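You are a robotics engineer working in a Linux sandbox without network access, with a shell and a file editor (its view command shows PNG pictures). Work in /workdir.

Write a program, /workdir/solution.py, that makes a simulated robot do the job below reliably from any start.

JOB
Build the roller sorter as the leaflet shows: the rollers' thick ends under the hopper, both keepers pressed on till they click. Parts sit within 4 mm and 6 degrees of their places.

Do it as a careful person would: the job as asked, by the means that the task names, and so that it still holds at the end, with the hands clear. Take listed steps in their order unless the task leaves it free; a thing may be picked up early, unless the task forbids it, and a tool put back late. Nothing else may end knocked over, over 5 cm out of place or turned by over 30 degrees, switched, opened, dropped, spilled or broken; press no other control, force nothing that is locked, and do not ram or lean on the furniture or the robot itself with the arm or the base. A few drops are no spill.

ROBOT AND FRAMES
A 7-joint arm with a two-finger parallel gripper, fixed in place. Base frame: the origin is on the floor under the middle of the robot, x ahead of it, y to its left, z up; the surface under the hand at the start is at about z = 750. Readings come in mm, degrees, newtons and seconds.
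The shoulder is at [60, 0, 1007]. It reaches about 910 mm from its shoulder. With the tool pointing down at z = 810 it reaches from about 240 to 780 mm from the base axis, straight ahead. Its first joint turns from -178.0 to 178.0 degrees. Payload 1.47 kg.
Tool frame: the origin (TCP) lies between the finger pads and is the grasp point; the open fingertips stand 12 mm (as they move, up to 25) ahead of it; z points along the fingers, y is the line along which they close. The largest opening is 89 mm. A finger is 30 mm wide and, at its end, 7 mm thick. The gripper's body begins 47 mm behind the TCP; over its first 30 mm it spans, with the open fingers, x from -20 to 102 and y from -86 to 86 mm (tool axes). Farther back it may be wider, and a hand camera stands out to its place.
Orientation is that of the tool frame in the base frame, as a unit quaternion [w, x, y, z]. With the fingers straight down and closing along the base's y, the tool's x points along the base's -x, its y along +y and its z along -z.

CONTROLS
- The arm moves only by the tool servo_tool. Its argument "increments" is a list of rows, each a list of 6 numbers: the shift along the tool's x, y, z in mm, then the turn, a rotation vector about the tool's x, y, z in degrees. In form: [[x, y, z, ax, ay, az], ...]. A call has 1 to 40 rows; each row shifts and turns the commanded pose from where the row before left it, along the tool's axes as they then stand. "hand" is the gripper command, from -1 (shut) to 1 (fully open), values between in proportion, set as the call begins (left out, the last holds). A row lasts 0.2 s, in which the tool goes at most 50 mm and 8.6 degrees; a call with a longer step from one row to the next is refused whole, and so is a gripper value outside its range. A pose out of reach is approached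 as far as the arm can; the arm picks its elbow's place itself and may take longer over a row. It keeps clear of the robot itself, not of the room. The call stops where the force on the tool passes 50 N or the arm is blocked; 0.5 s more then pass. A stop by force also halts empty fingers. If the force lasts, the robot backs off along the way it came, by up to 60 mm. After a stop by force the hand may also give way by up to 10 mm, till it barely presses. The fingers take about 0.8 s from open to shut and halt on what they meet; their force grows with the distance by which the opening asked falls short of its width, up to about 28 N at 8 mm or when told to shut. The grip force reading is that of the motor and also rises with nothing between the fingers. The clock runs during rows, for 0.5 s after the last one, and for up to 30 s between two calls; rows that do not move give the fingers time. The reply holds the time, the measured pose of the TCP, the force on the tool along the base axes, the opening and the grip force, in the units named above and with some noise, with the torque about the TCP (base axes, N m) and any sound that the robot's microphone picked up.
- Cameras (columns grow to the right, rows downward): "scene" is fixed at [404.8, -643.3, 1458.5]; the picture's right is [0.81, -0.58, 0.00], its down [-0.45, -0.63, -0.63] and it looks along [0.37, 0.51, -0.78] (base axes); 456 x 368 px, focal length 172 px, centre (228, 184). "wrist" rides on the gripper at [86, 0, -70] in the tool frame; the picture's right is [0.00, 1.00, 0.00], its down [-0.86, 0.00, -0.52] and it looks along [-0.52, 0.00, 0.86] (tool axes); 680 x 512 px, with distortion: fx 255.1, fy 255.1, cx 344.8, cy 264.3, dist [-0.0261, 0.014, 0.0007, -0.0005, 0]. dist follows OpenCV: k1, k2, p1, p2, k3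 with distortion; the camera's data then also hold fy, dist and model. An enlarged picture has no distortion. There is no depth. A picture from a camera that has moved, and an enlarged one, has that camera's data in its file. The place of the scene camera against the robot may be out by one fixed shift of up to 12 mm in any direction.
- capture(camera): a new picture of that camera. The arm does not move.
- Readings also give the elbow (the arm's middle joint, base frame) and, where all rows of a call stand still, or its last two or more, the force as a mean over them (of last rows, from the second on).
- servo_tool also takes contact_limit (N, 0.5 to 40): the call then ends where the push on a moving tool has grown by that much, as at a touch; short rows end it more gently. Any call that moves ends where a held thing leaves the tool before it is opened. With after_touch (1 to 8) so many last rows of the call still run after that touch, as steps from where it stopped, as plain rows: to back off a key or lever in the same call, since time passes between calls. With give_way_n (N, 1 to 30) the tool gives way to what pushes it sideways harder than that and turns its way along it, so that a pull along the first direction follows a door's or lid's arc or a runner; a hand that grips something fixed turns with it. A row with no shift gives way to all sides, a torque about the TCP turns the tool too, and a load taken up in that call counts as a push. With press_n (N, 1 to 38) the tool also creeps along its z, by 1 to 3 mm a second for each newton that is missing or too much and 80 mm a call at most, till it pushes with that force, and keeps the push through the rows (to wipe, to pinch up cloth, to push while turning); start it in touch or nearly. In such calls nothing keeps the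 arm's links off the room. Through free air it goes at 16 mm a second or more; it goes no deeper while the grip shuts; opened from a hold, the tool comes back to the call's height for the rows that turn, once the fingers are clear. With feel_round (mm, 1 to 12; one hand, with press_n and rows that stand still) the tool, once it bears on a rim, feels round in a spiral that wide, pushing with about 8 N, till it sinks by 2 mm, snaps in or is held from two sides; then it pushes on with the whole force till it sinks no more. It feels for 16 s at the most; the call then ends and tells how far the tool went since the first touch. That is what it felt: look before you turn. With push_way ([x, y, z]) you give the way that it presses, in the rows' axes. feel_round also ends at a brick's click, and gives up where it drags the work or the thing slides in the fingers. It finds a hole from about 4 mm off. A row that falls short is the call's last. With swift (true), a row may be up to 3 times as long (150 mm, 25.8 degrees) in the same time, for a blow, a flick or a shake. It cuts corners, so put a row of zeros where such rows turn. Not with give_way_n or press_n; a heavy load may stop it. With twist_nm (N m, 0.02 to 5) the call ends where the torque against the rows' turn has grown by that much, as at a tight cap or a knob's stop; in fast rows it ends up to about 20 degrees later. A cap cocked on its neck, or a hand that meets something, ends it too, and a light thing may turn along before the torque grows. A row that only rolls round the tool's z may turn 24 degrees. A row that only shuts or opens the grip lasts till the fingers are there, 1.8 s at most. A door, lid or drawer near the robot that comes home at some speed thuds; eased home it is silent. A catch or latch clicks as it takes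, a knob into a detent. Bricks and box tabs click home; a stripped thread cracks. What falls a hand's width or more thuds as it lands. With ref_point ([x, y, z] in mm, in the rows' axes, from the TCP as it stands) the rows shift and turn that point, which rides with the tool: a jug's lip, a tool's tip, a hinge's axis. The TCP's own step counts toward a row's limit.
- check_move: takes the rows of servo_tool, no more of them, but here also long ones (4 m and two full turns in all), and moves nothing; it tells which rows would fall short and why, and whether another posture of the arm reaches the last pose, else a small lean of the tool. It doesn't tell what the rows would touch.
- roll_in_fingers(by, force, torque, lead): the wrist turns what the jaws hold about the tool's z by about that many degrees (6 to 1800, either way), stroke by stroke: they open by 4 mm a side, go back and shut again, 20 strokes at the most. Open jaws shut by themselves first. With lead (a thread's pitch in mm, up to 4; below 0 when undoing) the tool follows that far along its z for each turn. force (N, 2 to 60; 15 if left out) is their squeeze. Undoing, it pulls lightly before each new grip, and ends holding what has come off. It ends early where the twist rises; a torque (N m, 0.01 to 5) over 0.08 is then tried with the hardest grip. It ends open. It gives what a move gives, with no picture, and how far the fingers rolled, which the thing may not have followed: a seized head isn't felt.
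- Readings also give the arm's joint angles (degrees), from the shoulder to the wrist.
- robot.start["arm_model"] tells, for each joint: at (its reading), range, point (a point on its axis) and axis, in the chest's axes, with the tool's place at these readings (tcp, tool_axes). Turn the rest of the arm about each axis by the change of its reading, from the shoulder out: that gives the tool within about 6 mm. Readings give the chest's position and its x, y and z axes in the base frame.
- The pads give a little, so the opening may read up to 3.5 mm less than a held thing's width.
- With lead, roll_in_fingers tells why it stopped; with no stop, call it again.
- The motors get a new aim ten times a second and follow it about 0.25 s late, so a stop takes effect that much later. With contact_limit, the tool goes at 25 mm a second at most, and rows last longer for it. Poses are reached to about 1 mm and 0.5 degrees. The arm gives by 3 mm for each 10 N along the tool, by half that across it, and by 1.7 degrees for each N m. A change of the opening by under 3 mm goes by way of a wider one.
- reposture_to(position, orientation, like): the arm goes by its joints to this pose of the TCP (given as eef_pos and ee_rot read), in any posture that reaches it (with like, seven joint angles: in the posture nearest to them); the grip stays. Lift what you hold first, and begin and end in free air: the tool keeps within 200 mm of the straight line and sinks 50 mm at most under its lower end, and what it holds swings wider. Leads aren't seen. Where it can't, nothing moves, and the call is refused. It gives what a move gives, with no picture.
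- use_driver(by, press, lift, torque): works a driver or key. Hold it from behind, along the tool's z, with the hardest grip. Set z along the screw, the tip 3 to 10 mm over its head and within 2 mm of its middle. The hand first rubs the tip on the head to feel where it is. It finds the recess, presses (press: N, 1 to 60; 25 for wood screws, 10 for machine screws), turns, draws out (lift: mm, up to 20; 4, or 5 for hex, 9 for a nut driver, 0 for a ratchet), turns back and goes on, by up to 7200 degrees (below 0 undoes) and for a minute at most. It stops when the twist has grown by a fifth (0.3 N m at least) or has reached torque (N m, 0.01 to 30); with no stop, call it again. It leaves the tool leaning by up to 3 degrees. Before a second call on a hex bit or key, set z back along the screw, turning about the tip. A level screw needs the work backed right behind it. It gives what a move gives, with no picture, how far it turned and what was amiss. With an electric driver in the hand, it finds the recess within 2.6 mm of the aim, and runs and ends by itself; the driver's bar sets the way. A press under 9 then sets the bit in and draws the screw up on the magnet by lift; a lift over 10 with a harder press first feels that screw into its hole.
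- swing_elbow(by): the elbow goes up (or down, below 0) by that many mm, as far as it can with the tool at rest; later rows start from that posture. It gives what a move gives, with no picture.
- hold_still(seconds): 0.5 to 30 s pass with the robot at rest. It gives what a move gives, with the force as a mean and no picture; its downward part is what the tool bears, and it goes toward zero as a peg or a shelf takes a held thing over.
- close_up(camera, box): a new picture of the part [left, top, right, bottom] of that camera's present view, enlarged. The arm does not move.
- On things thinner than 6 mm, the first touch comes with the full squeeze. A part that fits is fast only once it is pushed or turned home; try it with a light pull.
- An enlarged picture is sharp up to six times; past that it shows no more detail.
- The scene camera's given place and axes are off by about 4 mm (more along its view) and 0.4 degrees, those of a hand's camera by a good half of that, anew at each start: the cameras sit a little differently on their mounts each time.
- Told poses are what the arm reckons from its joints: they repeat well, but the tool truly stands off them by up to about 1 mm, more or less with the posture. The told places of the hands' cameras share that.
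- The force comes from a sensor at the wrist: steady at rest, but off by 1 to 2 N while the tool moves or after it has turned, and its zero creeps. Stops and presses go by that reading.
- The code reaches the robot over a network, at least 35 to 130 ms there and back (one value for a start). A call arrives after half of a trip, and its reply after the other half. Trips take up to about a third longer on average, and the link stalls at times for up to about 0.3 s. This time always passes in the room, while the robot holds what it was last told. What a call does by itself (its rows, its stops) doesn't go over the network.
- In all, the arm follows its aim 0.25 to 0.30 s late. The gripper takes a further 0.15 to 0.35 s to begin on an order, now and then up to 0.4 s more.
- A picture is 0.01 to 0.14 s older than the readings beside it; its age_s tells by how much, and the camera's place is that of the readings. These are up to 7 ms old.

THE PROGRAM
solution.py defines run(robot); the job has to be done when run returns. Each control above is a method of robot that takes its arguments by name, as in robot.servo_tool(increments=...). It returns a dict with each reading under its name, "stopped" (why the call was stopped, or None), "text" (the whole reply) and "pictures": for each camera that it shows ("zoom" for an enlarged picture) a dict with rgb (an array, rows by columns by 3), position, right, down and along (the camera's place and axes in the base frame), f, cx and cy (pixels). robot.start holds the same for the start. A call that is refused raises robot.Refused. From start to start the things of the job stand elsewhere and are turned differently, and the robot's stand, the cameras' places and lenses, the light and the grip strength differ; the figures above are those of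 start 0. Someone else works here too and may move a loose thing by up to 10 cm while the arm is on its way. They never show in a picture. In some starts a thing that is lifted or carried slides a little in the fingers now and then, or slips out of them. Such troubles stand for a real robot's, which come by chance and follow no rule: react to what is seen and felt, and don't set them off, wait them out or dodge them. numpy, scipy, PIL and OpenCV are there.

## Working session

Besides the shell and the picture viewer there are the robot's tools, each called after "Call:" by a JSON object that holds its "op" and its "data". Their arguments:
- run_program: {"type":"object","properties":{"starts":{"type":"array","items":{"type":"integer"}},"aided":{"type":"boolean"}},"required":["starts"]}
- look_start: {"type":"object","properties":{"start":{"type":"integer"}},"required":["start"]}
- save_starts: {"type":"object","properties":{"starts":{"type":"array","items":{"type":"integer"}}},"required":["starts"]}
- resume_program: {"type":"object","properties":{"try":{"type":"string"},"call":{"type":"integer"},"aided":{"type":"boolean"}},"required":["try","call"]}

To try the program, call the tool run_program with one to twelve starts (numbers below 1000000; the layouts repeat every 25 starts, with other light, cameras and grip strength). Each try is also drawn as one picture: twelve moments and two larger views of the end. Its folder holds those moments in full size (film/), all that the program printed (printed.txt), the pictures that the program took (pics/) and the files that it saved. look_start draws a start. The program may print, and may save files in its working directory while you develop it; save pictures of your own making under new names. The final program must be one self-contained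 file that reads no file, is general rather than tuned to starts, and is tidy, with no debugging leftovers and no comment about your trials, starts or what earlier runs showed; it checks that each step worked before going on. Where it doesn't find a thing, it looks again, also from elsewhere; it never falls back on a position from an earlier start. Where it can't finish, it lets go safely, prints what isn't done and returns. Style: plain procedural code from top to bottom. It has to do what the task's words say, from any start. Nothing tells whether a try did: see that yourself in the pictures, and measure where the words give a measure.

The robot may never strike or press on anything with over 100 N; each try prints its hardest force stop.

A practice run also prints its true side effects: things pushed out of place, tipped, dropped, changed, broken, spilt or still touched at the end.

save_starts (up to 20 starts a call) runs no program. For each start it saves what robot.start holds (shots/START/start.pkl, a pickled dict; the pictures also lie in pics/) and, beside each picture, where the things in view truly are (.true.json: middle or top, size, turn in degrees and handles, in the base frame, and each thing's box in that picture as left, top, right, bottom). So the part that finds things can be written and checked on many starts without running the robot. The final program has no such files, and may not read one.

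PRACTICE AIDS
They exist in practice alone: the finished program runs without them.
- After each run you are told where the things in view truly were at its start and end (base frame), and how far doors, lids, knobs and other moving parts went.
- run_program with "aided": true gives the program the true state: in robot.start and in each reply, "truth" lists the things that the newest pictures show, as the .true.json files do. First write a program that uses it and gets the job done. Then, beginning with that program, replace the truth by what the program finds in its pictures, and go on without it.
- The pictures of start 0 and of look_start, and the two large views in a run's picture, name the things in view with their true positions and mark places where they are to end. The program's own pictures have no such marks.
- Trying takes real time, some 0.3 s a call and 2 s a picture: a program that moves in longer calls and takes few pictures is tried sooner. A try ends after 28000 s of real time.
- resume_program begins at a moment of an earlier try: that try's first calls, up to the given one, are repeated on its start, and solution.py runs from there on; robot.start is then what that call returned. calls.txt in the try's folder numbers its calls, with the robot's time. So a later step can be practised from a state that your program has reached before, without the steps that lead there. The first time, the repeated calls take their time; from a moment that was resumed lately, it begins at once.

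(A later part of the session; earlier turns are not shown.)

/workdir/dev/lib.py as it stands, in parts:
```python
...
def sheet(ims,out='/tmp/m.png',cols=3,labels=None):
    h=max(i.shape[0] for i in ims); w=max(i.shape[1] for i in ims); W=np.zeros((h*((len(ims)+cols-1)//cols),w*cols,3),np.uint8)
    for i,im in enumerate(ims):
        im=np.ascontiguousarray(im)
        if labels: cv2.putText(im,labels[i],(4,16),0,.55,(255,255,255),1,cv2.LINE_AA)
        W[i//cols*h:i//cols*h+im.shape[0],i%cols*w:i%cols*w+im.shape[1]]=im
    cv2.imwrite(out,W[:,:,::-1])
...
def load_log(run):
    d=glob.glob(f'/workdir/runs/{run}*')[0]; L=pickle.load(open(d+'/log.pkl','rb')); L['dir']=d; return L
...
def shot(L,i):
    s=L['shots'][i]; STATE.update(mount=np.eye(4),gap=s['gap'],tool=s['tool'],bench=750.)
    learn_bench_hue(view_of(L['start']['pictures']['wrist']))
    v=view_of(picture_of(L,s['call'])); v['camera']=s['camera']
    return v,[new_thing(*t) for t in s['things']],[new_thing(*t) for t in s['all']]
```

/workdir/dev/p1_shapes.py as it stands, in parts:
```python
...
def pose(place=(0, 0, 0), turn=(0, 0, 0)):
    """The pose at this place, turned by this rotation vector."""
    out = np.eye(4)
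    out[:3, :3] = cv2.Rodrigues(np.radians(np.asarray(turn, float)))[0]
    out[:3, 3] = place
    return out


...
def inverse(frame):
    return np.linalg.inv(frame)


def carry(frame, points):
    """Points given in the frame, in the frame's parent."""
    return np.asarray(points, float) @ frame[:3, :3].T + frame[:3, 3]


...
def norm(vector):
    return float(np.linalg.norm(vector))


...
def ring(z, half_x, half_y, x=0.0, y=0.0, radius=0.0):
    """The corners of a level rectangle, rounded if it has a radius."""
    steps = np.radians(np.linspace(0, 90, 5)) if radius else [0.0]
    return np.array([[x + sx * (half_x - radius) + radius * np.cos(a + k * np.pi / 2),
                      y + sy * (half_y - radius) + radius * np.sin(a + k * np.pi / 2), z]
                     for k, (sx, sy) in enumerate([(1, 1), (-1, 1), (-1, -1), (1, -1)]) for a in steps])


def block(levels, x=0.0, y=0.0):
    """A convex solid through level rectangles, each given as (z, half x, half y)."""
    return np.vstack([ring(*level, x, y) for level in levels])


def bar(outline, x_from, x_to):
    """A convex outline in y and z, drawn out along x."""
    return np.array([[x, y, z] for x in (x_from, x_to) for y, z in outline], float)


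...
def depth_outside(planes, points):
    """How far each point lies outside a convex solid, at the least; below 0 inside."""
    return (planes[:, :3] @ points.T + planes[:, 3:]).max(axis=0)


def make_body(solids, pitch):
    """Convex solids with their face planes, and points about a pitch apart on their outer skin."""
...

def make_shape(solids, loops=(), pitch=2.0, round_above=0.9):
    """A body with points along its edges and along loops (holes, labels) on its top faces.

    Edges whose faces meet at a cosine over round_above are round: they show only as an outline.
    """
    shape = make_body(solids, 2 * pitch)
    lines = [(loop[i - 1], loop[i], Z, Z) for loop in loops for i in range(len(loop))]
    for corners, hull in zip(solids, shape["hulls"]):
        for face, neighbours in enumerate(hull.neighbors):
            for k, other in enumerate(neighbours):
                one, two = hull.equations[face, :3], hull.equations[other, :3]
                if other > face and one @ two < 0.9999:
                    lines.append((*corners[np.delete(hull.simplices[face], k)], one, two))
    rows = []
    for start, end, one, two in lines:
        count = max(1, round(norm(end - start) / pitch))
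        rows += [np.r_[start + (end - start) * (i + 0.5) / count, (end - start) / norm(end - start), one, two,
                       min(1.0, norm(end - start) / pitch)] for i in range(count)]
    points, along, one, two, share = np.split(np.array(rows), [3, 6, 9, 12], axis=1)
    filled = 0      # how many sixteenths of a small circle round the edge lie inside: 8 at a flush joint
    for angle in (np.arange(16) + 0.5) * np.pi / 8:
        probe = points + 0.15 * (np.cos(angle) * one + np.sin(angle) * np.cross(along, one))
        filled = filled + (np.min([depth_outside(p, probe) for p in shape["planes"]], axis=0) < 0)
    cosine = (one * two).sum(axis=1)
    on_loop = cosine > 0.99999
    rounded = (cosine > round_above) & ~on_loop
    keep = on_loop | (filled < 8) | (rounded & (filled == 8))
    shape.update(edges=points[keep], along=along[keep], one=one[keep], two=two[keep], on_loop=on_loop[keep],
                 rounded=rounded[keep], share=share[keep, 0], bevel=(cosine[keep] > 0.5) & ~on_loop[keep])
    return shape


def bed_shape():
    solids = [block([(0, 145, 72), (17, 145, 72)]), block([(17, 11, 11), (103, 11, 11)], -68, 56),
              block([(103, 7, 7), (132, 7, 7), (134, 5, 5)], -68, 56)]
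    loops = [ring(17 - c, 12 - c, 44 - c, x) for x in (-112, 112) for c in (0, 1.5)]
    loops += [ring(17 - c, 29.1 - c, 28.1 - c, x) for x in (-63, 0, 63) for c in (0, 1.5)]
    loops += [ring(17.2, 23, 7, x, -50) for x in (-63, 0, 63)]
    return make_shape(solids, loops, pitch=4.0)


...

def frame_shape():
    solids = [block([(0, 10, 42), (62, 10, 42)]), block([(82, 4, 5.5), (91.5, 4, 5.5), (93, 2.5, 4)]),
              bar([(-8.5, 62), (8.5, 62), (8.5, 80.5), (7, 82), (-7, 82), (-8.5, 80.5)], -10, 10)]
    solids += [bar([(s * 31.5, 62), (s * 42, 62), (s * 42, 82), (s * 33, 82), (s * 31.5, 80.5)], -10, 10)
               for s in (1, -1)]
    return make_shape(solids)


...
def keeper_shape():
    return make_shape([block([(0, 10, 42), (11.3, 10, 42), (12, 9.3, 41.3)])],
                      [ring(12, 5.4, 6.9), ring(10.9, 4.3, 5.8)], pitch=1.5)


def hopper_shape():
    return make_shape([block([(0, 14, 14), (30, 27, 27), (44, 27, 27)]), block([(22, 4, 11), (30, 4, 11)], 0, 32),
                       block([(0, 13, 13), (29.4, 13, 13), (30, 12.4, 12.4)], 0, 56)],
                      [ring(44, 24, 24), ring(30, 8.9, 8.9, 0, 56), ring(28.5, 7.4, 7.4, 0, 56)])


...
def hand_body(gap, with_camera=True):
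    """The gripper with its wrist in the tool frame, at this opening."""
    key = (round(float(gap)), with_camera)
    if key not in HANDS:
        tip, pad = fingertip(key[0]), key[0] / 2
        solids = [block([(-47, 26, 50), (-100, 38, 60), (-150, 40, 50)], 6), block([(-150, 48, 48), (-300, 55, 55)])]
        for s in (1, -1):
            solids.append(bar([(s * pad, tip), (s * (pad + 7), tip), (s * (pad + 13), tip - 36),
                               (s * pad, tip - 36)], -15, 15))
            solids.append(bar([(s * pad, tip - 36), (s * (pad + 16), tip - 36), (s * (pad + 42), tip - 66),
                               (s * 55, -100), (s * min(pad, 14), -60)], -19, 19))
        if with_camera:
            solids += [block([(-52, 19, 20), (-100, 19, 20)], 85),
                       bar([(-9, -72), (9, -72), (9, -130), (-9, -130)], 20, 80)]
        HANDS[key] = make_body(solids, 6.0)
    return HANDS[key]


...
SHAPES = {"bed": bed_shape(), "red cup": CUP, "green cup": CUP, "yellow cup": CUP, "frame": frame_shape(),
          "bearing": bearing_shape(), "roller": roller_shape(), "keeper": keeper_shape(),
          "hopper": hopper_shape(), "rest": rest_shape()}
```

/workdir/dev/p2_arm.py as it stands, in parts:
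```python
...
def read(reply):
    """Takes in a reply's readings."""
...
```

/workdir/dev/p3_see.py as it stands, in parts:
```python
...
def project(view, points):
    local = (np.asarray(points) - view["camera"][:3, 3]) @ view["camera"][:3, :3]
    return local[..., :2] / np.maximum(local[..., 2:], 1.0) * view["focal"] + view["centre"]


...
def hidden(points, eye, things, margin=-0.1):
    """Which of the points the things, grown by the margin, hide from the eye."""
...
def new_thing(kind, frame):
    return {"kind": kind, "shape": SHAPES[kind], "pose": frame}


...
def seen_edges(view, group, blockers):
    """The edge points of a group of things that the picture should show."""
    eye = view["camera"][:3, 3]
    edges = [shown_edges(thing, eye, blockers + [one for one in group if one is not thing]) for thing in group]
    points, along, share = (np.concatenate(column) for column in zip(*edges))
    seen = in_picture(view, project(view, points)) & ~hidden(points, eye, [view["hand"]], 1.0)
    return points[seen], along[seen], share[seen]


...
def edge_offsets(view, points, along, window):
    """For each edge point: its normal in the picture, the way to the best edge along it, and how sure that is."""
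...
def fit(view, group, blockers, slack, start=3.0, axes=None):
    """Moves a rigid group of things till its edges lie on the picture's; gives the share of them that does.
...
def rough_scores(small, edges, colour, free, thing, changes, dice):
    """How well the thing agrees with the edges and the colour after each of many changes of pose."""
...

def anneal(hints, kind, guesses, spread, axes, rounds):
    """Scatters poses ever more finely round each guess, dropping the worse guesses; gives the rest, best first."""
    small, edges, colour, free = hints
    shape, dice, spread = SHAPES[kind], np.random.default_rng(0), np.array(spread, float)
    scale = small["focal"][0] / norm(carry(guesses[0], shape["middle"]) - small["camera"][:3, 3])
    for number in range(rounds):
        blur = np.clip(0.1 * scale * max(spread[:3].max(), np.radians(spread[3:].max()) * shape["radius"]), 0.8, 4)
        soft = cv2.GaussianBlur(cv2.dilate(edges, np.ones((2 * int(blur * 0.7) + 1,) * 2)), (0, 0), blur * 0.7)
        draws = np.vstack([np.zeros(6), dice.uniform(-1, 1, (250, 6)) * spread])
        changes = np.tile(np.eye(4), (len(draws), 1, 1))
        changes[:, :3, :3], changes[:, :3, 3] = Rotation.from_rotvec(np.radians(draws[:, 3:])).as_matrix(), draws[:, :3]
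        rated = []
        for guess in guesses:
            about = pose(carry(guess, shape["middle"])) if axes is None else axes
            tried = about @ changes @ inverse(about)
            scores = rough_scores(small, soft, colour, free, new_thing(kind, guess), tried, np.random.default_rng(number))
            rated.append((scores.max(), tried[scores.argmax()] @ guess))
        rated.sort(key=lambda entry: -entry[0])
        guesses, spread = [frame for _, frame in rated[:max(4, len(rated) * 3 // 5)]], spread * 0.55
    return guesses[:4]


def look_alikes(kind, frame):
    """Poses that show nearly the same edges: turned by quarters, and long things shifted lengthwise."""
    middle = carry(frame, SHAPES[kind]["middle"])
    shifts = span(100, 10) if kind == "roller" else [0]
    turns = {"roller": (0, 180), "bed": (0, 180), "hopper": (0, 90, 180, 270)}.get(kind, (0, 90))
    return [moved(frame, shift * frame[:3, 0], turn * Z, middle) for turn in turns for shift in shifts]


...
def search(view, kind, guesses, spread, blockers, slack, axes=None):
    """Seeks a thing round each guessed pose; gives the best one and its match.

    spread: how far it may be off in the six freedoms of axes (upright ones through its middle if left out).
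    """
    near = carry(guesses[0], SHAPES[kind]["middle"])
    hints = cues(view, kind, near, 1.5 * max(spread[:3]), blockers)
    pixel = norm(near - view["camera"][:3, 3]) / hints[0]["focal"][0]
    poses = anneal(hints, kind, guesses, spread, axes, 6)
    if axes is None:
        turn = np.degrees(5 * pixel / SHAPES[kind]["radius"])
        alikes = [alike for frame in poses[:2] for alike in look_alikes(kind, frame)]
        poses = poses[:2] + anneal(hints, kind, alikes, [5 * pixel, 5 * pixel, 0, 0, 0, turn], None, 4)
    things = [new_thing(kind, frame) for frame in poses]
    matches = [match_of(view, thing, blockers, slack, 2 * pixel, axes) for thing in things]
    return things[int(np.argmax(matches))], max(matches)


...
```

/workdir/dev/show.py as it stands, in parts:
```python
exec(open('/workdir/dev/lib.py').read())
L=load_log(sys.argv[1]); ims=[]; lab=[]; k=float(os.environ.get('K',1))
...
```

```bash
cd /workdir; python3 - <<'E'
s=open('dev/p1_shapes.py').read()
a=s.index('def make_shape'); b=s.index('def frame_shape')
s=s[:a]+'''def make_shape(solids, loops=(), pitch=2.0, round_above=0.9):
    """A body with points along its edges and along loops (holes, labels) in its top faces.

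    A loop is a ring and how far the faces that meet in it lean inward from level.
    Edges whose faces meet at a cosine over round_above are round: they show only as an outline.
    """
    shape, lines = make_body(solids, 2 * pitch), []
    for corners, *leans in loops:
        for start, end in zip(np.roll(corners, 1, axis=0), corners):
            inward = np.cross(Z, end - start) / norm(end - start)
            lines.append((start, end, *(np.cos(lean) * Z + np.sin(lean) * inward for lean in np.radians(leans)), 1))
    for corners, hull in zip(solids, shape["hulls"]):
        for face, neighbours in enumerate(hull.neighbors):
            for k, other in enumerate(neighbours):
                one, two = hull.equations[face, :3], hull.equations[other, :3]
                if other > face and one @ two < 0.9999:
                    lines.append((*corners[np.delete(hull.simplices[face], k)], one, two, 0))
    rows = []
    for start, end, one, two, on_loop in lines:
        length = norm(end - start)
        count = max(1, round(length / pitch))
        rows += [np.r_[start + (end - start) * (i + 0.5) / count, (end - start) / length, one, two,
                       min(1.0, length / pitch), on_loop] for i in range(count)]
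    points, along, one, two, share, on_loop = np.split(np.array(rows), [3, 6, 9, 12, 13], axis=1)
    filled = 0      # how many sixteenths of a small circle round the edge lie inside: 8 at a flush joint
    for angle in (np.arange(16) + 0.5) * np.pi / 8:
        probe = points + 0.15 * (np.cos(angle) * one + np.sin(angle) * np.cross(along, one))
        filled = filled + (np.min([depth_outside(p, probe) for p in shape["planes"]], axis=0) < 0)
    cosine, on_loop = (one * two).sum(axis=1), on_loop[:, 0] > 0
    rounded = (cosine > round_above) & (cosine < 0.99999)
    keep = on_loop | (filled < 8) | (rounded & (filled == 8))
    shape.update(edges=points[keep], along=along[keep], one=one[keep], two=two[keep], on_loop=on_loop[keep],
                 rounded=rounded[keep], share=share[keep, 0])
    return shape


def mouth(z, half_x, half_y, bevel, x=0.0, y=0.0):
    """The two loops of a hole's bevelled mouth."""
    return [(ring(z, half_x + bevel, half_y + bevel, x, y), 0, 0), (ring(z - bevel, half_x, half_y, x, y), 45, 45)]


def bed_shape():
    solids = [block([(0, 145, 72), (17, 145, 72)]), block([(17, 11, 11), (103, 11, 11)], -68, 56),
              block([(103, 7, 7), (132, 7, 7), (134, 5, 5)], -68, 56)]
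    loops = mouth(17, 10.5, 42.5, 1.5, -112) + mouth(17, 10.5, 42.5, 1.5, 112)
    for x in (-63, 0, 63):
        loops += mouth(17, 27.6, 26.6, 1.5, x) + [(ring(17.2, 23, 7, x, -50), 0, 0)]
    return make_shape(solids, loops, pitch=4.0)


def cup_shape(hx=27, hy=26, h=42, r=1.5, w=3.0, rb=1.5, rc=4.4):
    def outline(z, inset):
        return ring(z, hx - inset, hy - inset, radius=max(rc - inset, 0.5))

    walls = [outline(*level) for level in [(0, rb), (0.29 * rb, 0.29 * rb), (rb, 0), (h - r, 0), (h - 0.29 * r, 0.29 * r), (h, r)]]
    rim = [(outline(h - 0.08 * r, w - 0.62 * r), 0, 45), (outline(h - 0.62 * r, w - 0.08 * r), 45, 90)]
    return make_shape([np.vstack(walls)], rim, round_above=0.6)


'''+s[b:]
s=s.replace('''(12, 9.3, 41.3)])],
                      [ring(12, 5.4, 6.9), ring(10.9, 4.3, 5.8)], pitch=1.5)''','''(12, 9.3, 41.3)])], mouth(12, 4.3, 5.8, 1.1),
                      pitch=1.5)''')
s=s.replace("[ring(44, 24, 24), ring(30, 8.9, 8.9, 0, 56), ring(28.5, 7.4, 7.4, 0, 56)])","[(ring(44, 24, 24), 0, 0)] + mouth(30, 7.4, 7.4, 1.5, 0, 56))")
s=s.replace('''            solids.append(bar([(s * pad, tip), (s * (pad + 7), tip), (s * (pad + 13), tip - 36),
                               (s * pad, tip - 36)], -15, 15))
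''','''            solids.append(block([(tip, 15, 3.5), (tip - 17, 15, 3.5)], 0, s * (pad + 3.5)))
            solids.append(block([(tip - 17, 15, 6), (tip - 36, 15, 6)], 0, s * (pad + 6)))
''')
open('dev/p1_shapes.py','w').write(s)
s=open('dev/p3_see.py').read()
s=s.replace('''~hidden(points, eye, [view["hand"]], 1.0)''','''~hidden(points, eye, [view["hand"]], 1.8)''')
a=s.index('def anneal'); b=s.index('def look_alikes')
s=s[:a]+'''def scatter(spread, count, dice):
    """Random changes of pose within the spread, after a first one that changes nothing."""
    draws = np.vstack([np.zeros(6), dice.uniform(-1, 1, (count - 1, 6)) * spread])
    changes = np.tile(np.eye(4), (count, 1, 1))
    changes[:, :3, :3], changes[:, :3, 3] = Rotation.from_rotvec(np.radians(draws[:, 3:])).as_matrix(), draws[:, :3]
    return changes


def anneal(hints, kind, guesses, spread, axes, rounds):
    """Scatters poses ever more finely round each guess, dropping the worse guesses; gives the rest, best first."""
    small, edges, colour, free = hints
    shape, dice, spread = SHAPES[kind], np.random.default_rng(0), np.array(spread, float)
    scale = small["focal"][0] / norm(carry(guesses[0], shape["middle"]) - small["camera"][:3, 3])

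    def applied(changes, guess):
        about = pose(carry(guess, shape["middle"])) if axes is None else axes
        return about @ changes @ inverse(about)

    if len(guesses) < 4:
        guesses = [change @ guess for guess in guesses for change in applied(scatter(spread, 12 // len(guesses), dice), guess)]
        spread = spread * 0.5
    for number in range(rounds):
        blur = np.clip(0.1 * scale * max(spread[:3].max(), np.radians(spread[3:].max()) * shape["radius"]), 0.8, 4)
        soft = cv2.GaussianBlur(cv2.dilate(edges, np.ones((2 * int(blur * 0.7) + 1,) * 2)), (0, 0), blur * 0.7)
        changes, rated = scatter(spread, 250, dice), []
        for guess in guesses:
            tried = applied(changes, guess)
            scores = rough_scores(small, soft, colour, free, new_thing(kind, guess), tried, np.random.default_rng(number))
            rated.append((scores.max(), tried[scores.argmax()] @ guess))
        rated.sort(key=lambda entry: -entry[0])
        guesses, spread = [frame for _, frame in rated[:max(4, len(rated) * 2 // 3)]], spread * 0.55
    return guesses[:4]


'''+s[b:]
s=s.replace("things = [new_thing(kind, frame) for frame in poses]","things = [new_thing(kind, frame) for frame in poses + [guesses[0]]]")
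open('dev/p3_see.py','w').write(s)
E
cat > /tmp/t5.py <<'E'
exec(open('/workdir/dev/lib.py').read())
L=load_log('007'); D=[]
for i in (21,25,29,33,34,38,42,44,45):
    v,th,al=shot(L,i)
    if v['image'].max()>0: D.append((v,th[0],al))
def ev(**k):
    sh=cup_shape(**k); out=[]
    for v,t,al in D:
        t=dict(t,shape=sh); fit(v,[t],al,(3,3,2,1,1,3),1.5); s=fit(v,[t],al,(3,3,2,1,1,3),.8); P,A,S=seen_edges(v,[t],al); n,d,w=edge_offsets(v,P,A,4)
        out.append((s,(np.minimum(abs(d),2.5)*w*S).sum()/(w*S).sum()))
    return np.array(out)
base=dict(hx=27,hy=26,h=42,r=1.5,w=3.,rb=1.5,rc=4.4); e=ev(**base); print(e.T); best=e[:,1].mean()
for it in range(2):
  for n,st in dict(r=.3,w=.25,rb=.5,rc=.4,h=.25,hx=.12).items():
    for sg in (1,-1):
        while True:
            k=dict(base); k[n]+=sg*st
            if k['rb']<.3 or k['r']<.3: break
            e=ev(**k)[:,1].mean()
            if e<best-.002: best=e; base=k
            else: break
print(base,best); print(ev(**base).T)
v,th,al=shot(L,95); o=np.clip(v['image'],0,255).astype(np.uint8); ims=[]
for i in (95,25):
    v,th,al=shot(L,i); o=np.clip(v['image']*1.8,0,255).astype(np.uint8); h=v['hand']
    for sol,hull in list(zip(h['shape']['solids'],h['shape']['hulls']))[2:5]:
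        cv2.polylines(o,[cv2.convexHull(project(v,carry(h['pose'],sol)).astype(np.int32))],True,(255,255,0))
    ims.append(o[::-1,::-1])
sheet(ims,cols=2)
E
time python3 /tmp/t5.py
```

```text
[[1.   0.99 0.96 1.   0.97 0.71 0.89 0.89 0.92]
 [0.19 0.26 0.26 0.19 0.39 0.68 0.47 0.37 0.43]]
{'hx': 27, 'hy': 26, 'h': 42.75, 'r': 1.5, 'w': 3.75, 'rb': 2.0, 'rc': 4.0} 0.2969756222064335
[[1.   0.94 0.97 1.   0.98 0.87 0.85 0.88 0.98]
 [0.11 0.22 0.22 0.14 0.34 0.44 0.43 0.42 0.36]]
real	0m14.816s
user	0m14.498s
sys	0m0.341s
```

View /tmp/m.png

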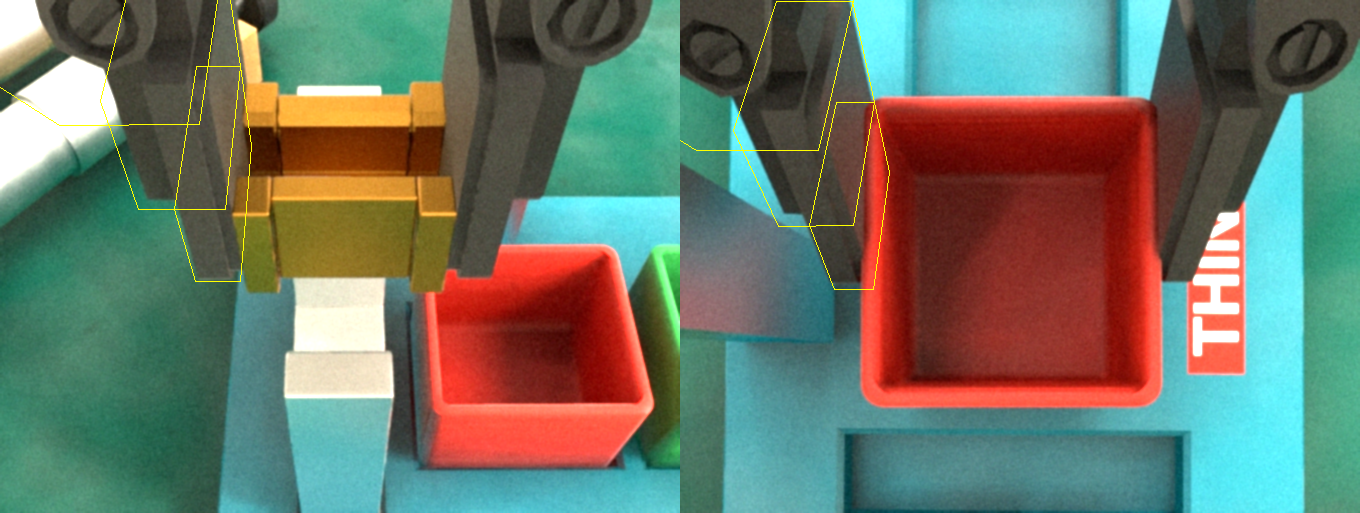

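```bash
cd /workdir; ls; ls dev runs; wc -l dev/*.py; cat dev/p1_shapes.py
```

```text
__pycache__
dev
pics
runs
shots
solution.py
start0
dev:
base.py
build.sh
fitdims.py
lib.py
mont.py
p1_shapes.py
p2_arm.py
p3_see.py
p4_find.py
p5_plan.py
p6_job.py
shim.py
show.py

runs:
002_start0
003_start0
004_start7
005_start26
005_start52
005_start78
006_start100
006_start129
006_start155
006_start181
006_start207
006_start233
006_start259
006_start285
006_start311
006_start337
007_start100
   81 dev/base.py
  151 dev/fitdims.py
   44 dev/lib.py
   11 dev/mont.py
  248 dev/p1_shapes.py
  139 dev/p2_arm.py
  360 dev/p3_see.py
  144 dev/p4_find.py
  231 dev/p5_plan.py
  253 dev/p6_job.py
   45 dev/shim.py
    6 dev/show.py
 1713 total
"""Builds the roller sorter in the leaflet's order: cups, end frames, bearings, rollers, keepers, hopper.

Parts are found by colour and measured by fitting their edges in the wrist camera's pictures. Each
one is gripped, aligned over its seat by sight, set in by feel and then looked at again.
Lengths are in mm and angles in degrees; a pose is a 4 x 4 matrix.
"""
import itertools

import cv2
import numpy as np
from scipy.optimize import least_squares
from scipy.spatial import ConvexHull, cKDTree
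from scipy.spatial.transform import Rotation

X, Y, Z = np.eye(3)
STATE = {}      # the robot, its last readings, the camera's mount, the bench's height, what is held
THINGS = []     # what has been found: dicts with kind, pose and, once built in, seat


# ---------------------------------------------------------------- poses

def pose(place=(0, 0, 0), turn=(0, 0, 0)):
    """The pose at this place, turned by this rotation vector."""
    out = np.eye(4)
    out[:3, :3] = cv2.Rodrigues(np.radians(np.asarray(turn, float)))[0]
    out[:3, 3] = place
    return out


def pose_from_axes(place, axes):
    out = pose(place)
    left, _, right = np.linalg.svd(np.array(axes, float).T)
    out[:3, :3] = left @ right
    return out


def inverse(frame):
    return np.linalg.inv(frame)


def carry(frame, points):
    """Points given in the frame, in the frame's parent."""
    return np.asarray(points, float) @ frame[:3, :3].T + frame[:3, 3]


def moved(frame, shift=(0, 0, 0), turn=(0, 0, 0), about=None):
    """The frame turned about a point (its origin if left out) and shifted, in its parent's axes."""
    about = frame[:3, 3] if about is None else about
    return pose(about + np.asarray(shift, float), turn) @ pose(-about) @ frame


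def turn_between(start, end):
    return np.degrees(cv2.Rodrigues(end[:3, :3] @ start[:3, :3].T)[0][:, 0])


def norm(vector):
    return float(np.linalg.norm(vector))


def grid(*axes):
    return np.array(list(itertools.product(*axes)), float)


def span(half, step):
    return np.arange(-int(half / step), int(half / step) + 1) * float(step)


# ---------------------------------------------------------------- shapes

def ring(z, half_x, half_y, x=0.0, y=0.0, radius=0.0):
    """The corners of a level rectangle, rounded if it has a radius."""
    steps = np.radians(np.linspace(0, 90, 5)) if radius else [0.0]
    return np.array([[x + sx * (half_x - radius) + radius * np.cos(a + k * np.pi / 2),
                      y + sy * (half_y - radius) + radius * np.sin(a + k * np.pi / 2), z]
                     for k, (sx, sy) in enumerate([(1, 1), (-1, 1), (-1, -1), (1, -1)]) for a in steps])


def block(levels, x=0.0, y=0.0):
    """A convex solid through level rectangles, each given as (z, half x, half y)."""
    return np.vstack([ring(*level, x, y) for level in levels])


def bar(outline, x_from, x_to):
    """A convex outline in y and z, drawn out along x."""
    return np.array([[x, y, z] for x in (x_from, x_to) for y, z in outline], float)


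def drum(sections):
    """A round solid about the x axis, through sections given as (x, radius)."""
    angles = np.arange(24) * np.pi / 12
    return np.array([[x, r * np.cos(a), r * np.sin(a)] for x, r in sections for a in angles])


def depth_outside(planes, points):
    """How far each point lies outside a convex solid, at the least; below 0 inside."""
    return (planes[:, :3] @ points.T + planes[:, 3:]).max(axis=0)


def make_body(solids, pitch):
    """Convex solids with their face planes, and points about a pitch apart on their outer skin."""
    hulls = [ConvexHull(corners) for corners in solids]
    planes = [np.unique(hull.equations.round(5), axis=0) for hull in hulls]
    skin = [np.zeros((0, 6))]
    for corners, faces in zip(solids, planes):
        for face in faces:
            rim = corners[np.abs(corners @ face[:3] + face[3]) < 0.02]
            axes = np.linalg.svd(face[None, :3])[2][1:]
            flat = rim @ axes.T
            lines = [np.linspace(a, b, int((b - a) / pitch) + 2) for a, b in zip(flat.min(0), flat.max(0))]
            points = np.vstack([rim, grid(*lines) @ axes - face[3] * face[:3]])
            points = points[depth_outside(faces, points) < 0.05]
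            points = points[np.min([depth_outside(p, points + 0.3 * face[:3]) for p in planes], axis=0) > 0]
            skin.append(np.hstack([points, np.tile(face[:3], (len(points), 1))]))
    skin, corners = np.vstack(skin), np.vstack(solids)
    skin = skin[np.unique(np.rint(np.c_[skin[:, :3] / (0.8 * pitch), 0.7 * skin[:, 3:]]), axis=0, return_index=True)[1]]
    middle = (corners.min(axis=0) + corners.max(axis=0)) / 2
    return {"solids": solids, "hulls": hulls, "planes": planes, "skin": skin[:, :3], "normals": skin[:, 3:],
            "boxes": np.array([[solid.min(axis=0), solid.max(axis=0)] for solid in solids]),
            "corners": corners, "middle": middle, "radius": np.linalg.norm(corners - middle, axis=1).max()}


def make_shape(solids, loops=(), pitch=2.0, round_above=0.9):
    """A body with points along its edges and along loops (holes, labels) in its top faces.

    A loop is a ring and how far the faces that meet in it lean inward from level.
    Edges whose faces meet at a cosine over round_above are round: they show only as an outline.
    """
    shape, lines = make_body(solids, 2 * pitch), []
    for corners, *leans in loops:
        for start, end in zip(np.roll(corners, 1, axis=0), corners):
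            inward = np.cross(Z, end - start) / norm(end - start)
            lines.append((start, end, *(np.cos(lean) * Z + np.sin(lean) * inward for lean in np.radians(leans)), 1))
    for corners, hull in zip(solids, shape["hulls"]):
        for face, neighbours in enumerate(hull.neighbors):
            for k, other in enumerate(neighbours):
                one, two = hull.equations[face, :3], hull.equations[other, :3]
                if other > face and one @ two < 0.9999:
                    lines.append((*corners[np.delete(hull.simplices[face], k)], one, two, 0))
    rows = []
    for start, end, one, two, on_loop in lines:
        length = norm(end - start)
        count = max(1, round(length / pitch))
        rows += [np.r_[start + (end - start) * (i + 0.5) / count, (end - start) / length, one, two,
                       min(1.0, length / pitch), on_loop] for i in range(count)]
    points, along, one, two, share, on_loop = np.split(np.array(rows), [3, 6, 9, 12, 13], axis=1)
    filled = 0      # how many sixteenths of a small circle round the edge lie inside: 8 at a flush joint
    for angle in (np.arange(16) + 0.5) * np.pi / 8:
        probe = points + 0.15 * (np.cos(angle) * one + np.sin(angle) * np.cross(along, one))
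        filled = filled + (np.min([depth_outside(p, probe) for p in shape["planes"]], axis=0) < 0)
    cosine, on_loop = (one * two).sum(axis=1), on_loop[:, 0] > 0
    rounded = (cosine > round_above) & (cosine < 0.99999)
    keep = on_loop | (filled < 8) | (rounded & (filled == 8))
    shape.update(edges=points[keep], along=along[keep], one=one[keep], two=two[keep], on_loop=on_loop[keep],
                 rounded=rounded[keep], share=share[keep, 0])
    return shape


def mouth(z, half_x, half_y, bevel, x=0.0, y=0.0):
    """The two loops of a hole's bevelled mouth."""
    return [(ring(z, half_x + bevel, half_y + bevel, x, y), 0, 0), (ring(z - bevel, half_x, half_y, x, y), 45, 45)]


def bed_shape():
    solids = [block([(0, 145, 72), (17, 145, 72)]), block([(17, 11, 11), (103, 11, 11)], -68, 56),
              block([(103, 7, 7), (132, 7, 7), (134, 5, 5)], -68, 56)]
    loops = mouth(17, 10.5, 42.5, 1.5, -112) + mouth(17, 10.5, 42.5, 1.5, 112)
    for x in (-63, 0, 63):
        loops += mouth(17, 27.6, 26.6, 1.5, x) + [(ring(17.2, 23, 7, x, -50), 0, 0)]
    return make_shape(solids, loops, pitch=4.0)


def cup_shape(hx=27, hy=26, h=42, r=1.5, w=3.0, rb=1.5, rc=4.4):
    def outline(z, inset):
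        return ring(z, hx - inset, hy - inset, radius=max(rc - inset, 0.5))

    walls = [outline(*level) for level in [(0, rb), (0.29 * rb, 0.29 * rb), (rb, 0), (h - r, 0), (h - 0.29 * r, 0.29 * r), (h, r)]]
    rim = [(outline(h - 0.08 * r, w - 0.62 * r), 0, 45), (outline(h - 0.62 * r, w - 0.08 * r), 45, 90)]
    return make_shape([np.vstack(walls)], rim, round_above=0.6)


def frame_shape():
    solids = [block([(0, 10, 42), (62, 10, 42)]), block([(82, 4, 5.5), (91.5, 4, 5.5), (93, 2.5, 4)]),
              bar([(-8.5, 62), (8.5, 62), (8.5, 80.5), (7, 82), (-7, 82), (-8.5, 80.5)], -10, 10)]
    solids += [bar([(s * 31.5, 62), (s * 42, 62), (s * 42, 82), (s * 33, 82), (s * 31.5, 80.5)], -10, 10)
               for s in (1, -1)]
    return make_shape(solids)


def bearing_shape():
    solids = []
    for x_from, x_to, half in [(-16, -10.6, 14), (-10.6, 10.6, 11), (10.6, 16, 14)]:
        solids.append(bar([(-half, 0), (half, 0), (half, 8), (-half, 8)], x_from, x_to))
        solids += [bar([(s * 5.4, 8), (s * half, 8), (s * half, 19.4), (s * 6.9, 19.4), (s * 5.4, 17.9)],
                       x_from, x_to) for s in (1, -1)]
    return make_shape(solids, pitch=1.2)


def roller_shape():
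    return make_shape([drum(sections) for sections in [
        [(-142, 13.5), (-140.5, 15), (-132.5, 15), (-131, 13.5)], [(-131, 5), (128, 5), (129, 4)],
        [(-95, 14.5), (-93, 16.5), (-32, 16.5)], [(-32, 14.5), (32, 14.5)], [(32, 12), (93, 12), (95, 10)]]],
        pitch=3.0)


def keeper_shape():
    return make_shape([block([(0, 10, 42), (11.3, 10, 42), (12, 9.3, 41.3)])], mouth(12, 4.3, 5.8, 1.1),
                      pitch=1.5)


def hopper_shape():
    return make_shape([block([(0, 14, 14), (30, 27, 27), (44, 27, 27)]), block([(22, 4, 11), (30, 4, 11)], 0, 32),
                       block([(0, 13, 13), (29.4, 13, 13), (30, 12.4, 12.4)], 0, 56)],
                      [(ring(44, 24, 24), 0, 0)] + mouth(30, 7.4, 7.4, 1.5, 0, 56))


def rest_shape():
    return make_shape([block([(0, 8, 52), (26, 8, 52)], x) for x in (-112, 112)] + [block([(0, 104, 8), (8, 104, 8)])],
                      pitch=3.0)


def fingertip(gap):
    """How far the fingertips stand ahead of the TCP: they swing forward as they shut."""
    return np.sqrt(55.0 ** 2 - (gap / 2 - 9) ** 2) - 30.0


def hand_body(gap, with_camera=True):
    """The gripper with its wrist in the tool frame, at this opening."""
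    key = (round(float(gap)), with_camera)
    if key not in HANDS:
        tip, pad = fingertip(key[0]), key[0] / 2
        solids = [block([(-47, 26, 50), (-100, 38, 60), (-150, 40, 50)], 6), block([(-150, 48, 48), (-300, 55, 55)])]
        for s in (1, -1):
            solids.append(block([(tip, 15, 3.5), (tip - 17, 15, 3.5)], 0, s * (pad + 3.5)))
            solids.append(block([(tip - 17, 15, 6), (tip - 36, 15, 6)], 0, s * (pad + 6)))
            solids.append(bar([(s * pad, tip - 36), (s * (pad + 16), tip - 36), (s * (pad + 42), tip - 66),
                               (s * 55, -100), (s * min(pad, 14), -60)], -19, 19))
        if with_camera:
            solids += [block([(-52, 19, 20), (-100, 19, 20)], 85),
                       bar([(-9, -72), (9, -72), (9, -130), (-9, -130)], 20, 80)]
        HANDS[key] = make_body(solids, 6.0)
    return HANDS[key]


HANDS = {}
CUP = cup_shape()
SHAPES = {"bed": bed_shape(), "red cup": CUP, "green cup": CUP, "yellow cup": CUP, "frame": frame_shape(),
          "bearing": bearing_shape(), "roller": roller_shape(), "keeper": keeper_shape(),
          "hopper": hopper_shape(), "rest": rest_shape()}
```

```bash
cd /workdir; cat dev/p2_arm.py; cat dev/shim.py; cat dev/build.sh
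```

```text
# ---------------------------------------------------------------- the arm

def read(reply):
    """Takes in a reply's readings."""
    w, x, y, z = reply["ee_rot"]
    tool = pose_from_axes(reply["eef_pos"], Rotation.from_quat([x, y, z, w]).as_matrix().T)
    STATE.update(tool=tool, gap=reply["grip_width"], joints=np.array(reply["joint angles"], float),
                 force=np.array(reply["contact_force"], float))
    return reply


def learn_arm(start):
    """Keeps the arm's model in the base frame, with each joint's motion as a twist matrix."""
    model, chest = start["arm_model"], pose_from_axes(start["chest position"], start["chest axes"])
    points, axes = carry(chest, model["point"]), np.array(model["axis"]) @ chest[:3, :3].T
    axes /= np.linalg.norm(axes, axis=1)[:, None]
    twists = np.zeros((7, 4, 4))
    twists[:, :3, :3], twists[:, :3, 3] = np.cross(np.eye(3), axes[:, None]), np.cross(points, axes)
    STATE["arm"] = {"at": np.array(model["at"]), "range": np.array(model["range"]), "points": points, "axes": axes,
                    "twists": twists, "tool": chest @ pose_from_axes(model["tcp"], model["tool_axes"])}


def arm_at(joints):
    """The tool's pose at these joint angles, and a point and the direction of each joint's axis."""
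    arm = STATE["arm"]
    change, twists = np.radians(joints - arm["at"])[:, None, None], arm["twists"]
    steps = np.eye(4) + np.sin(change) * twists + (1 - np.cos(change)) * twists @ twists
    frames = np.array(list(itertools.accumulate(steps, np.matmul)))
    points, axes = (np.einsum("nij,nj->ni", frames[:, :3, :3], arm[name]) for name in ("points", "axes"))
    return frames[-1] @ arm["tool"], points + frames[:, :3, 3], axes


def side_of(tool):
    """The level direction across the plane in which the arm reaches for this pose."""
    x, y, _ = carry(tool, [0, 0, -WRIST_BACK]) - STATE["arm"]["points"][0]
    return np.array([-y, x, 0]) / np.hypot(x, y)


def solve_arm(tool, joints, elbow_out):
    """Joint angles near the given ones for this pose, with the elbow so far out to the side; or None."""
    side, errors = side_of(tool), [np.inf] * 3
    while len(errors) < 25:
        now, points, axes = arm_at(joints)
        error = np.concatenate([tool[:3, 3] - now[:3, 3], 300 * np.radians(turn_between(now, tool)),
                                [0.2 * (elbow_out - side @ (points[3] - points[0]))]])
        if norm(error[:6]) < 0.2 and abs(error[6]) < 2:
            return joints
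        errors.append(norm(error))
        if errors[-1] > 0.9 * errors[-4]:
            break
        tool_shift, elbow_shift = np.cross(axes, np.array([now[:3, 3], points[3]])[:, None] - points)
        slope = np.vstack([tool_shift.T, 300 * axes.T, 0.2 * elbow_shift @ side * (np.arange(7) < 3)])
        step = np.degrees(np.linalg.solve(slope.T @ slope + 40 * np.eye(7), slope.T @ error))
        joints = joints + step * min(1.0, 30 / np.abs(step).max())
    return None


def in_reach(tool):
    """Whether the wrist is neither too far from the shoulder nor too near it."""
    to_wrist = carry(tool, [0, 0, -WRIST_BACK]) - STATE["arm"]["points"][0]
    along = to_wrist @ tool[:3, 2]
    across = np.sqrt(max(to_wrist @ to_wrist - along ** 2, 0.0))
    return 170 < np.hypot(along, across - WRIST_ASIDE) < ARM_LENGTH


def postures(tools):
    """One elbow-up posture for each of these nearby poses, all on one branch and clear of the joints' ends."""
    if not all(in_reach(tool) for tool in tools):
        return None
    low, high = STATE["arm"]["range"].T
    ahead = tools[0][:3, 3] - STATE["arm"]["points"][0]
    bearing = np.degrees(np.arctan2(ahead[1], ahead[0]))
    roll = bearing - np.degrees(np.arctan2(-tools[0][0, 1], tools[0][1, 1])) - 180
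    for elbow_out in (0, 45, -45, 90, -90, 140, -140):
        joints, found = np.array([bearing, 20, 0, 90, 0, 70, (roll + 180) % 360 - 180]), []
        for tool in tools:
            joints = solve_arm(tool, joints, elbow_out)
            if joints is None:
                return None
            if not found:
                joints[6] = (joints[6] + 180) % 360 - 180
            if np.any(joints < low + 8) or np.any(joints > high - 8) or not 12 < joints[5] < 135:
                break
            found.append(joints)
        if len(found) == len(tools):
            return found
    return None


def line_to(start, end, step, turn_step=8.0):
    """Poses along the straight way from start (left out) to end."""
    shift, turn = end[:3, 3] - start[:3, 3], turn_between(start, end)
    count = int(max(1, np.ceil(norm(shift) / step), np.ceil(norm(turn) / turn_step)))
    return [moved(start, shift * k / count, turn * k / count) for k in range(1, count + 1)]


def follow(path, **options):
    """Servos through the poses. Gives the last reply; STATE["aim"] keeps the commanded pose."""
    for first in range(0, len(path), 40):
        rows, before = [], STATE["aim"]
        for tool in path[first:first + 40]:
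            step = inverse(before) @ tool
            rows.append(np.r_[step[:3, 3], turn_between(np.eye(4), step)].round(3).tolist())
            before = tool
        reply = read(STATE["robot"].servo_tool(increments=rows, **options))
        off = norm(before[:3, 3] - STATE["tool"][:3, 3]) > 2.5 or norm(turn_between(before, STATE["tool"])) > 1.2
        STATE["aim"] = STATE["tool"] if off or reply["stopped"] else before
        if off or reply["stopped"]:
            break
    return reply


def move(tool, step=30.0, **options):
    return follow(line_to(STATE["aim"], tool, step), **options)


def is_at(tool, within=3.0):
    return norm(tool[:3, 3] - STATE["tool"][:3, 3]) < within and norm(turn_between(tool, STATE["tool"])) < 2


def set_gap(gap):
    """Opens the fingers to this gap, or shuts them with the full squeeze at 0."""
    return follow([STATE["aim"]] * 2, hand=float(np.clip(2 * gap / FULL_GAP - 1, -1, 1)))


def reposture(tool, joints):
    x, y, z, w = Rotation.from_matrix(tool[:3, :3]).as_quat()
    try:
        read(STATE["robot"].reposture_to(position=tool[:3, 3].tolist(), orientation=[w, x, y, z],
                                         like=joints.tolist()))
    except STATE["robot"].Refused:
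        return
    STATE["aim"] = tool if is_at(tool, 1.5) else STATE["tool"]


FULL_GAP = 88.8
WRIST_BACK, WRIST_ASIDE, ARM_LENGTH = 247.0, 76.0, 640.0


# ======== development only
import pickle, time, traceback, json
np.set_printoptions(precision=2, suppress=True, linewidth=200)
NOTES, REPLIES, SHOTS = [], [], []
def note(tag, *args):
    words, things, view = [], [], None
    for a in args:
        if isinstance(a, dict) and 'image' in a: view = a
        elif isinstance(a, dict): things.append(a)
        elif isinstance(a, list) and a and isinstance(a[0], dict): things += a
        elif isinstance(a, (float, np.floating)): words.append(f'{a:.2f}')
        else: words.append(str(a).replace('\n', ' '))
    if things: words.append(f"{things[0]['kind']}@{middle_of(things[0]).round(1)}y{np.degrees(np.arctan2(things[0]['pose'][1,0],things[0]['pose'][0,0])):.1f}")
    line = f"{len(REPLIES)} {tag} " + ' '.join(words)
    if view is not None:
        line += f' #{len(SHOTS)}'
        SHOTS.append({'tag': tag, 'call': view.get('call'), 'camera': view['camera'], 'tool': view['hand']['pose'], 'gap': view.get('gap'),
                      'things': [(t['kind'], t['pose'].copy()) for t in things], 'all': [(t['kind'], t['pose'].copy()) for t in THINGS if not any(t is u for u in things) and not any(t['kind']==u['kind'] and norm(middle_of(t)-middle_of(u))<15 for u in things)]})
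    NOTES.append(line)
    if ECHO: print(line)
ECHO = False
_view_of = view_of
def view_of(picture):
    v = _view_of(picture); v['call'] = len(REPLIES); v['gap'] = STATE['gap']; return v
class Recorder:
    def __init__(s, robot): s.robot, s.start, s.Refused = robot, robot.start, robot.Refused
    def __getattr__(s, name):
        def call(**k):
            try: r = getattr(s.robot, name)(**k)
            except s.Refused as e:
                REPLIES.append((name, k, {'refused': str(e)})); note('REFUSED', name, str(e)[:200]); raise
            REPLIES.append((name, k, {**r, 'pictures': {c: {**p, 'rgb': cv2.imencode('.jpg', np.ascontiguousarray(p['rgb']), [cv2.IMWRITE_JPEG_QUALITY, 96, cv2.IMWRITE_JPEG_SAMPLING_FACTOR, cv2.IMWRITE_JPEG_SAMPLING_FACTOR_444])[1]} for c, p in (r.get('pictures') or {}).items()}}))
            if r.get('stopped') and 'contact_limit' not in k: note('STOPPED', name, r['stopped'], r.get('contact_force'))
            return r
        return call
_run = run
def run(robot):
    t0 = time.process_time()
    try: _run(Recorder(robot))
    except Exception: print(traceback.format_exc()[-1200:])
    open('notes.txt', 'w').write('\n'.join(NOTES) + '\n')
    pickle.dump({'start': robot.start, 'replies': REPLIES, 'shots': SHOTS}, open('log.pkl', 'wb'))
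    print('calls', len(REPLIES), 'cpu', round(time.process_time() - t0))
#!/bin/bash
cd /workdir
if [ "$1" = final ]; then python3 dev/strip.py; else cat dev/p[0-9]_*.py dev/shim.py > solution.py; fi
python3 -m py_compile solution.py && wc -l solution.py
```

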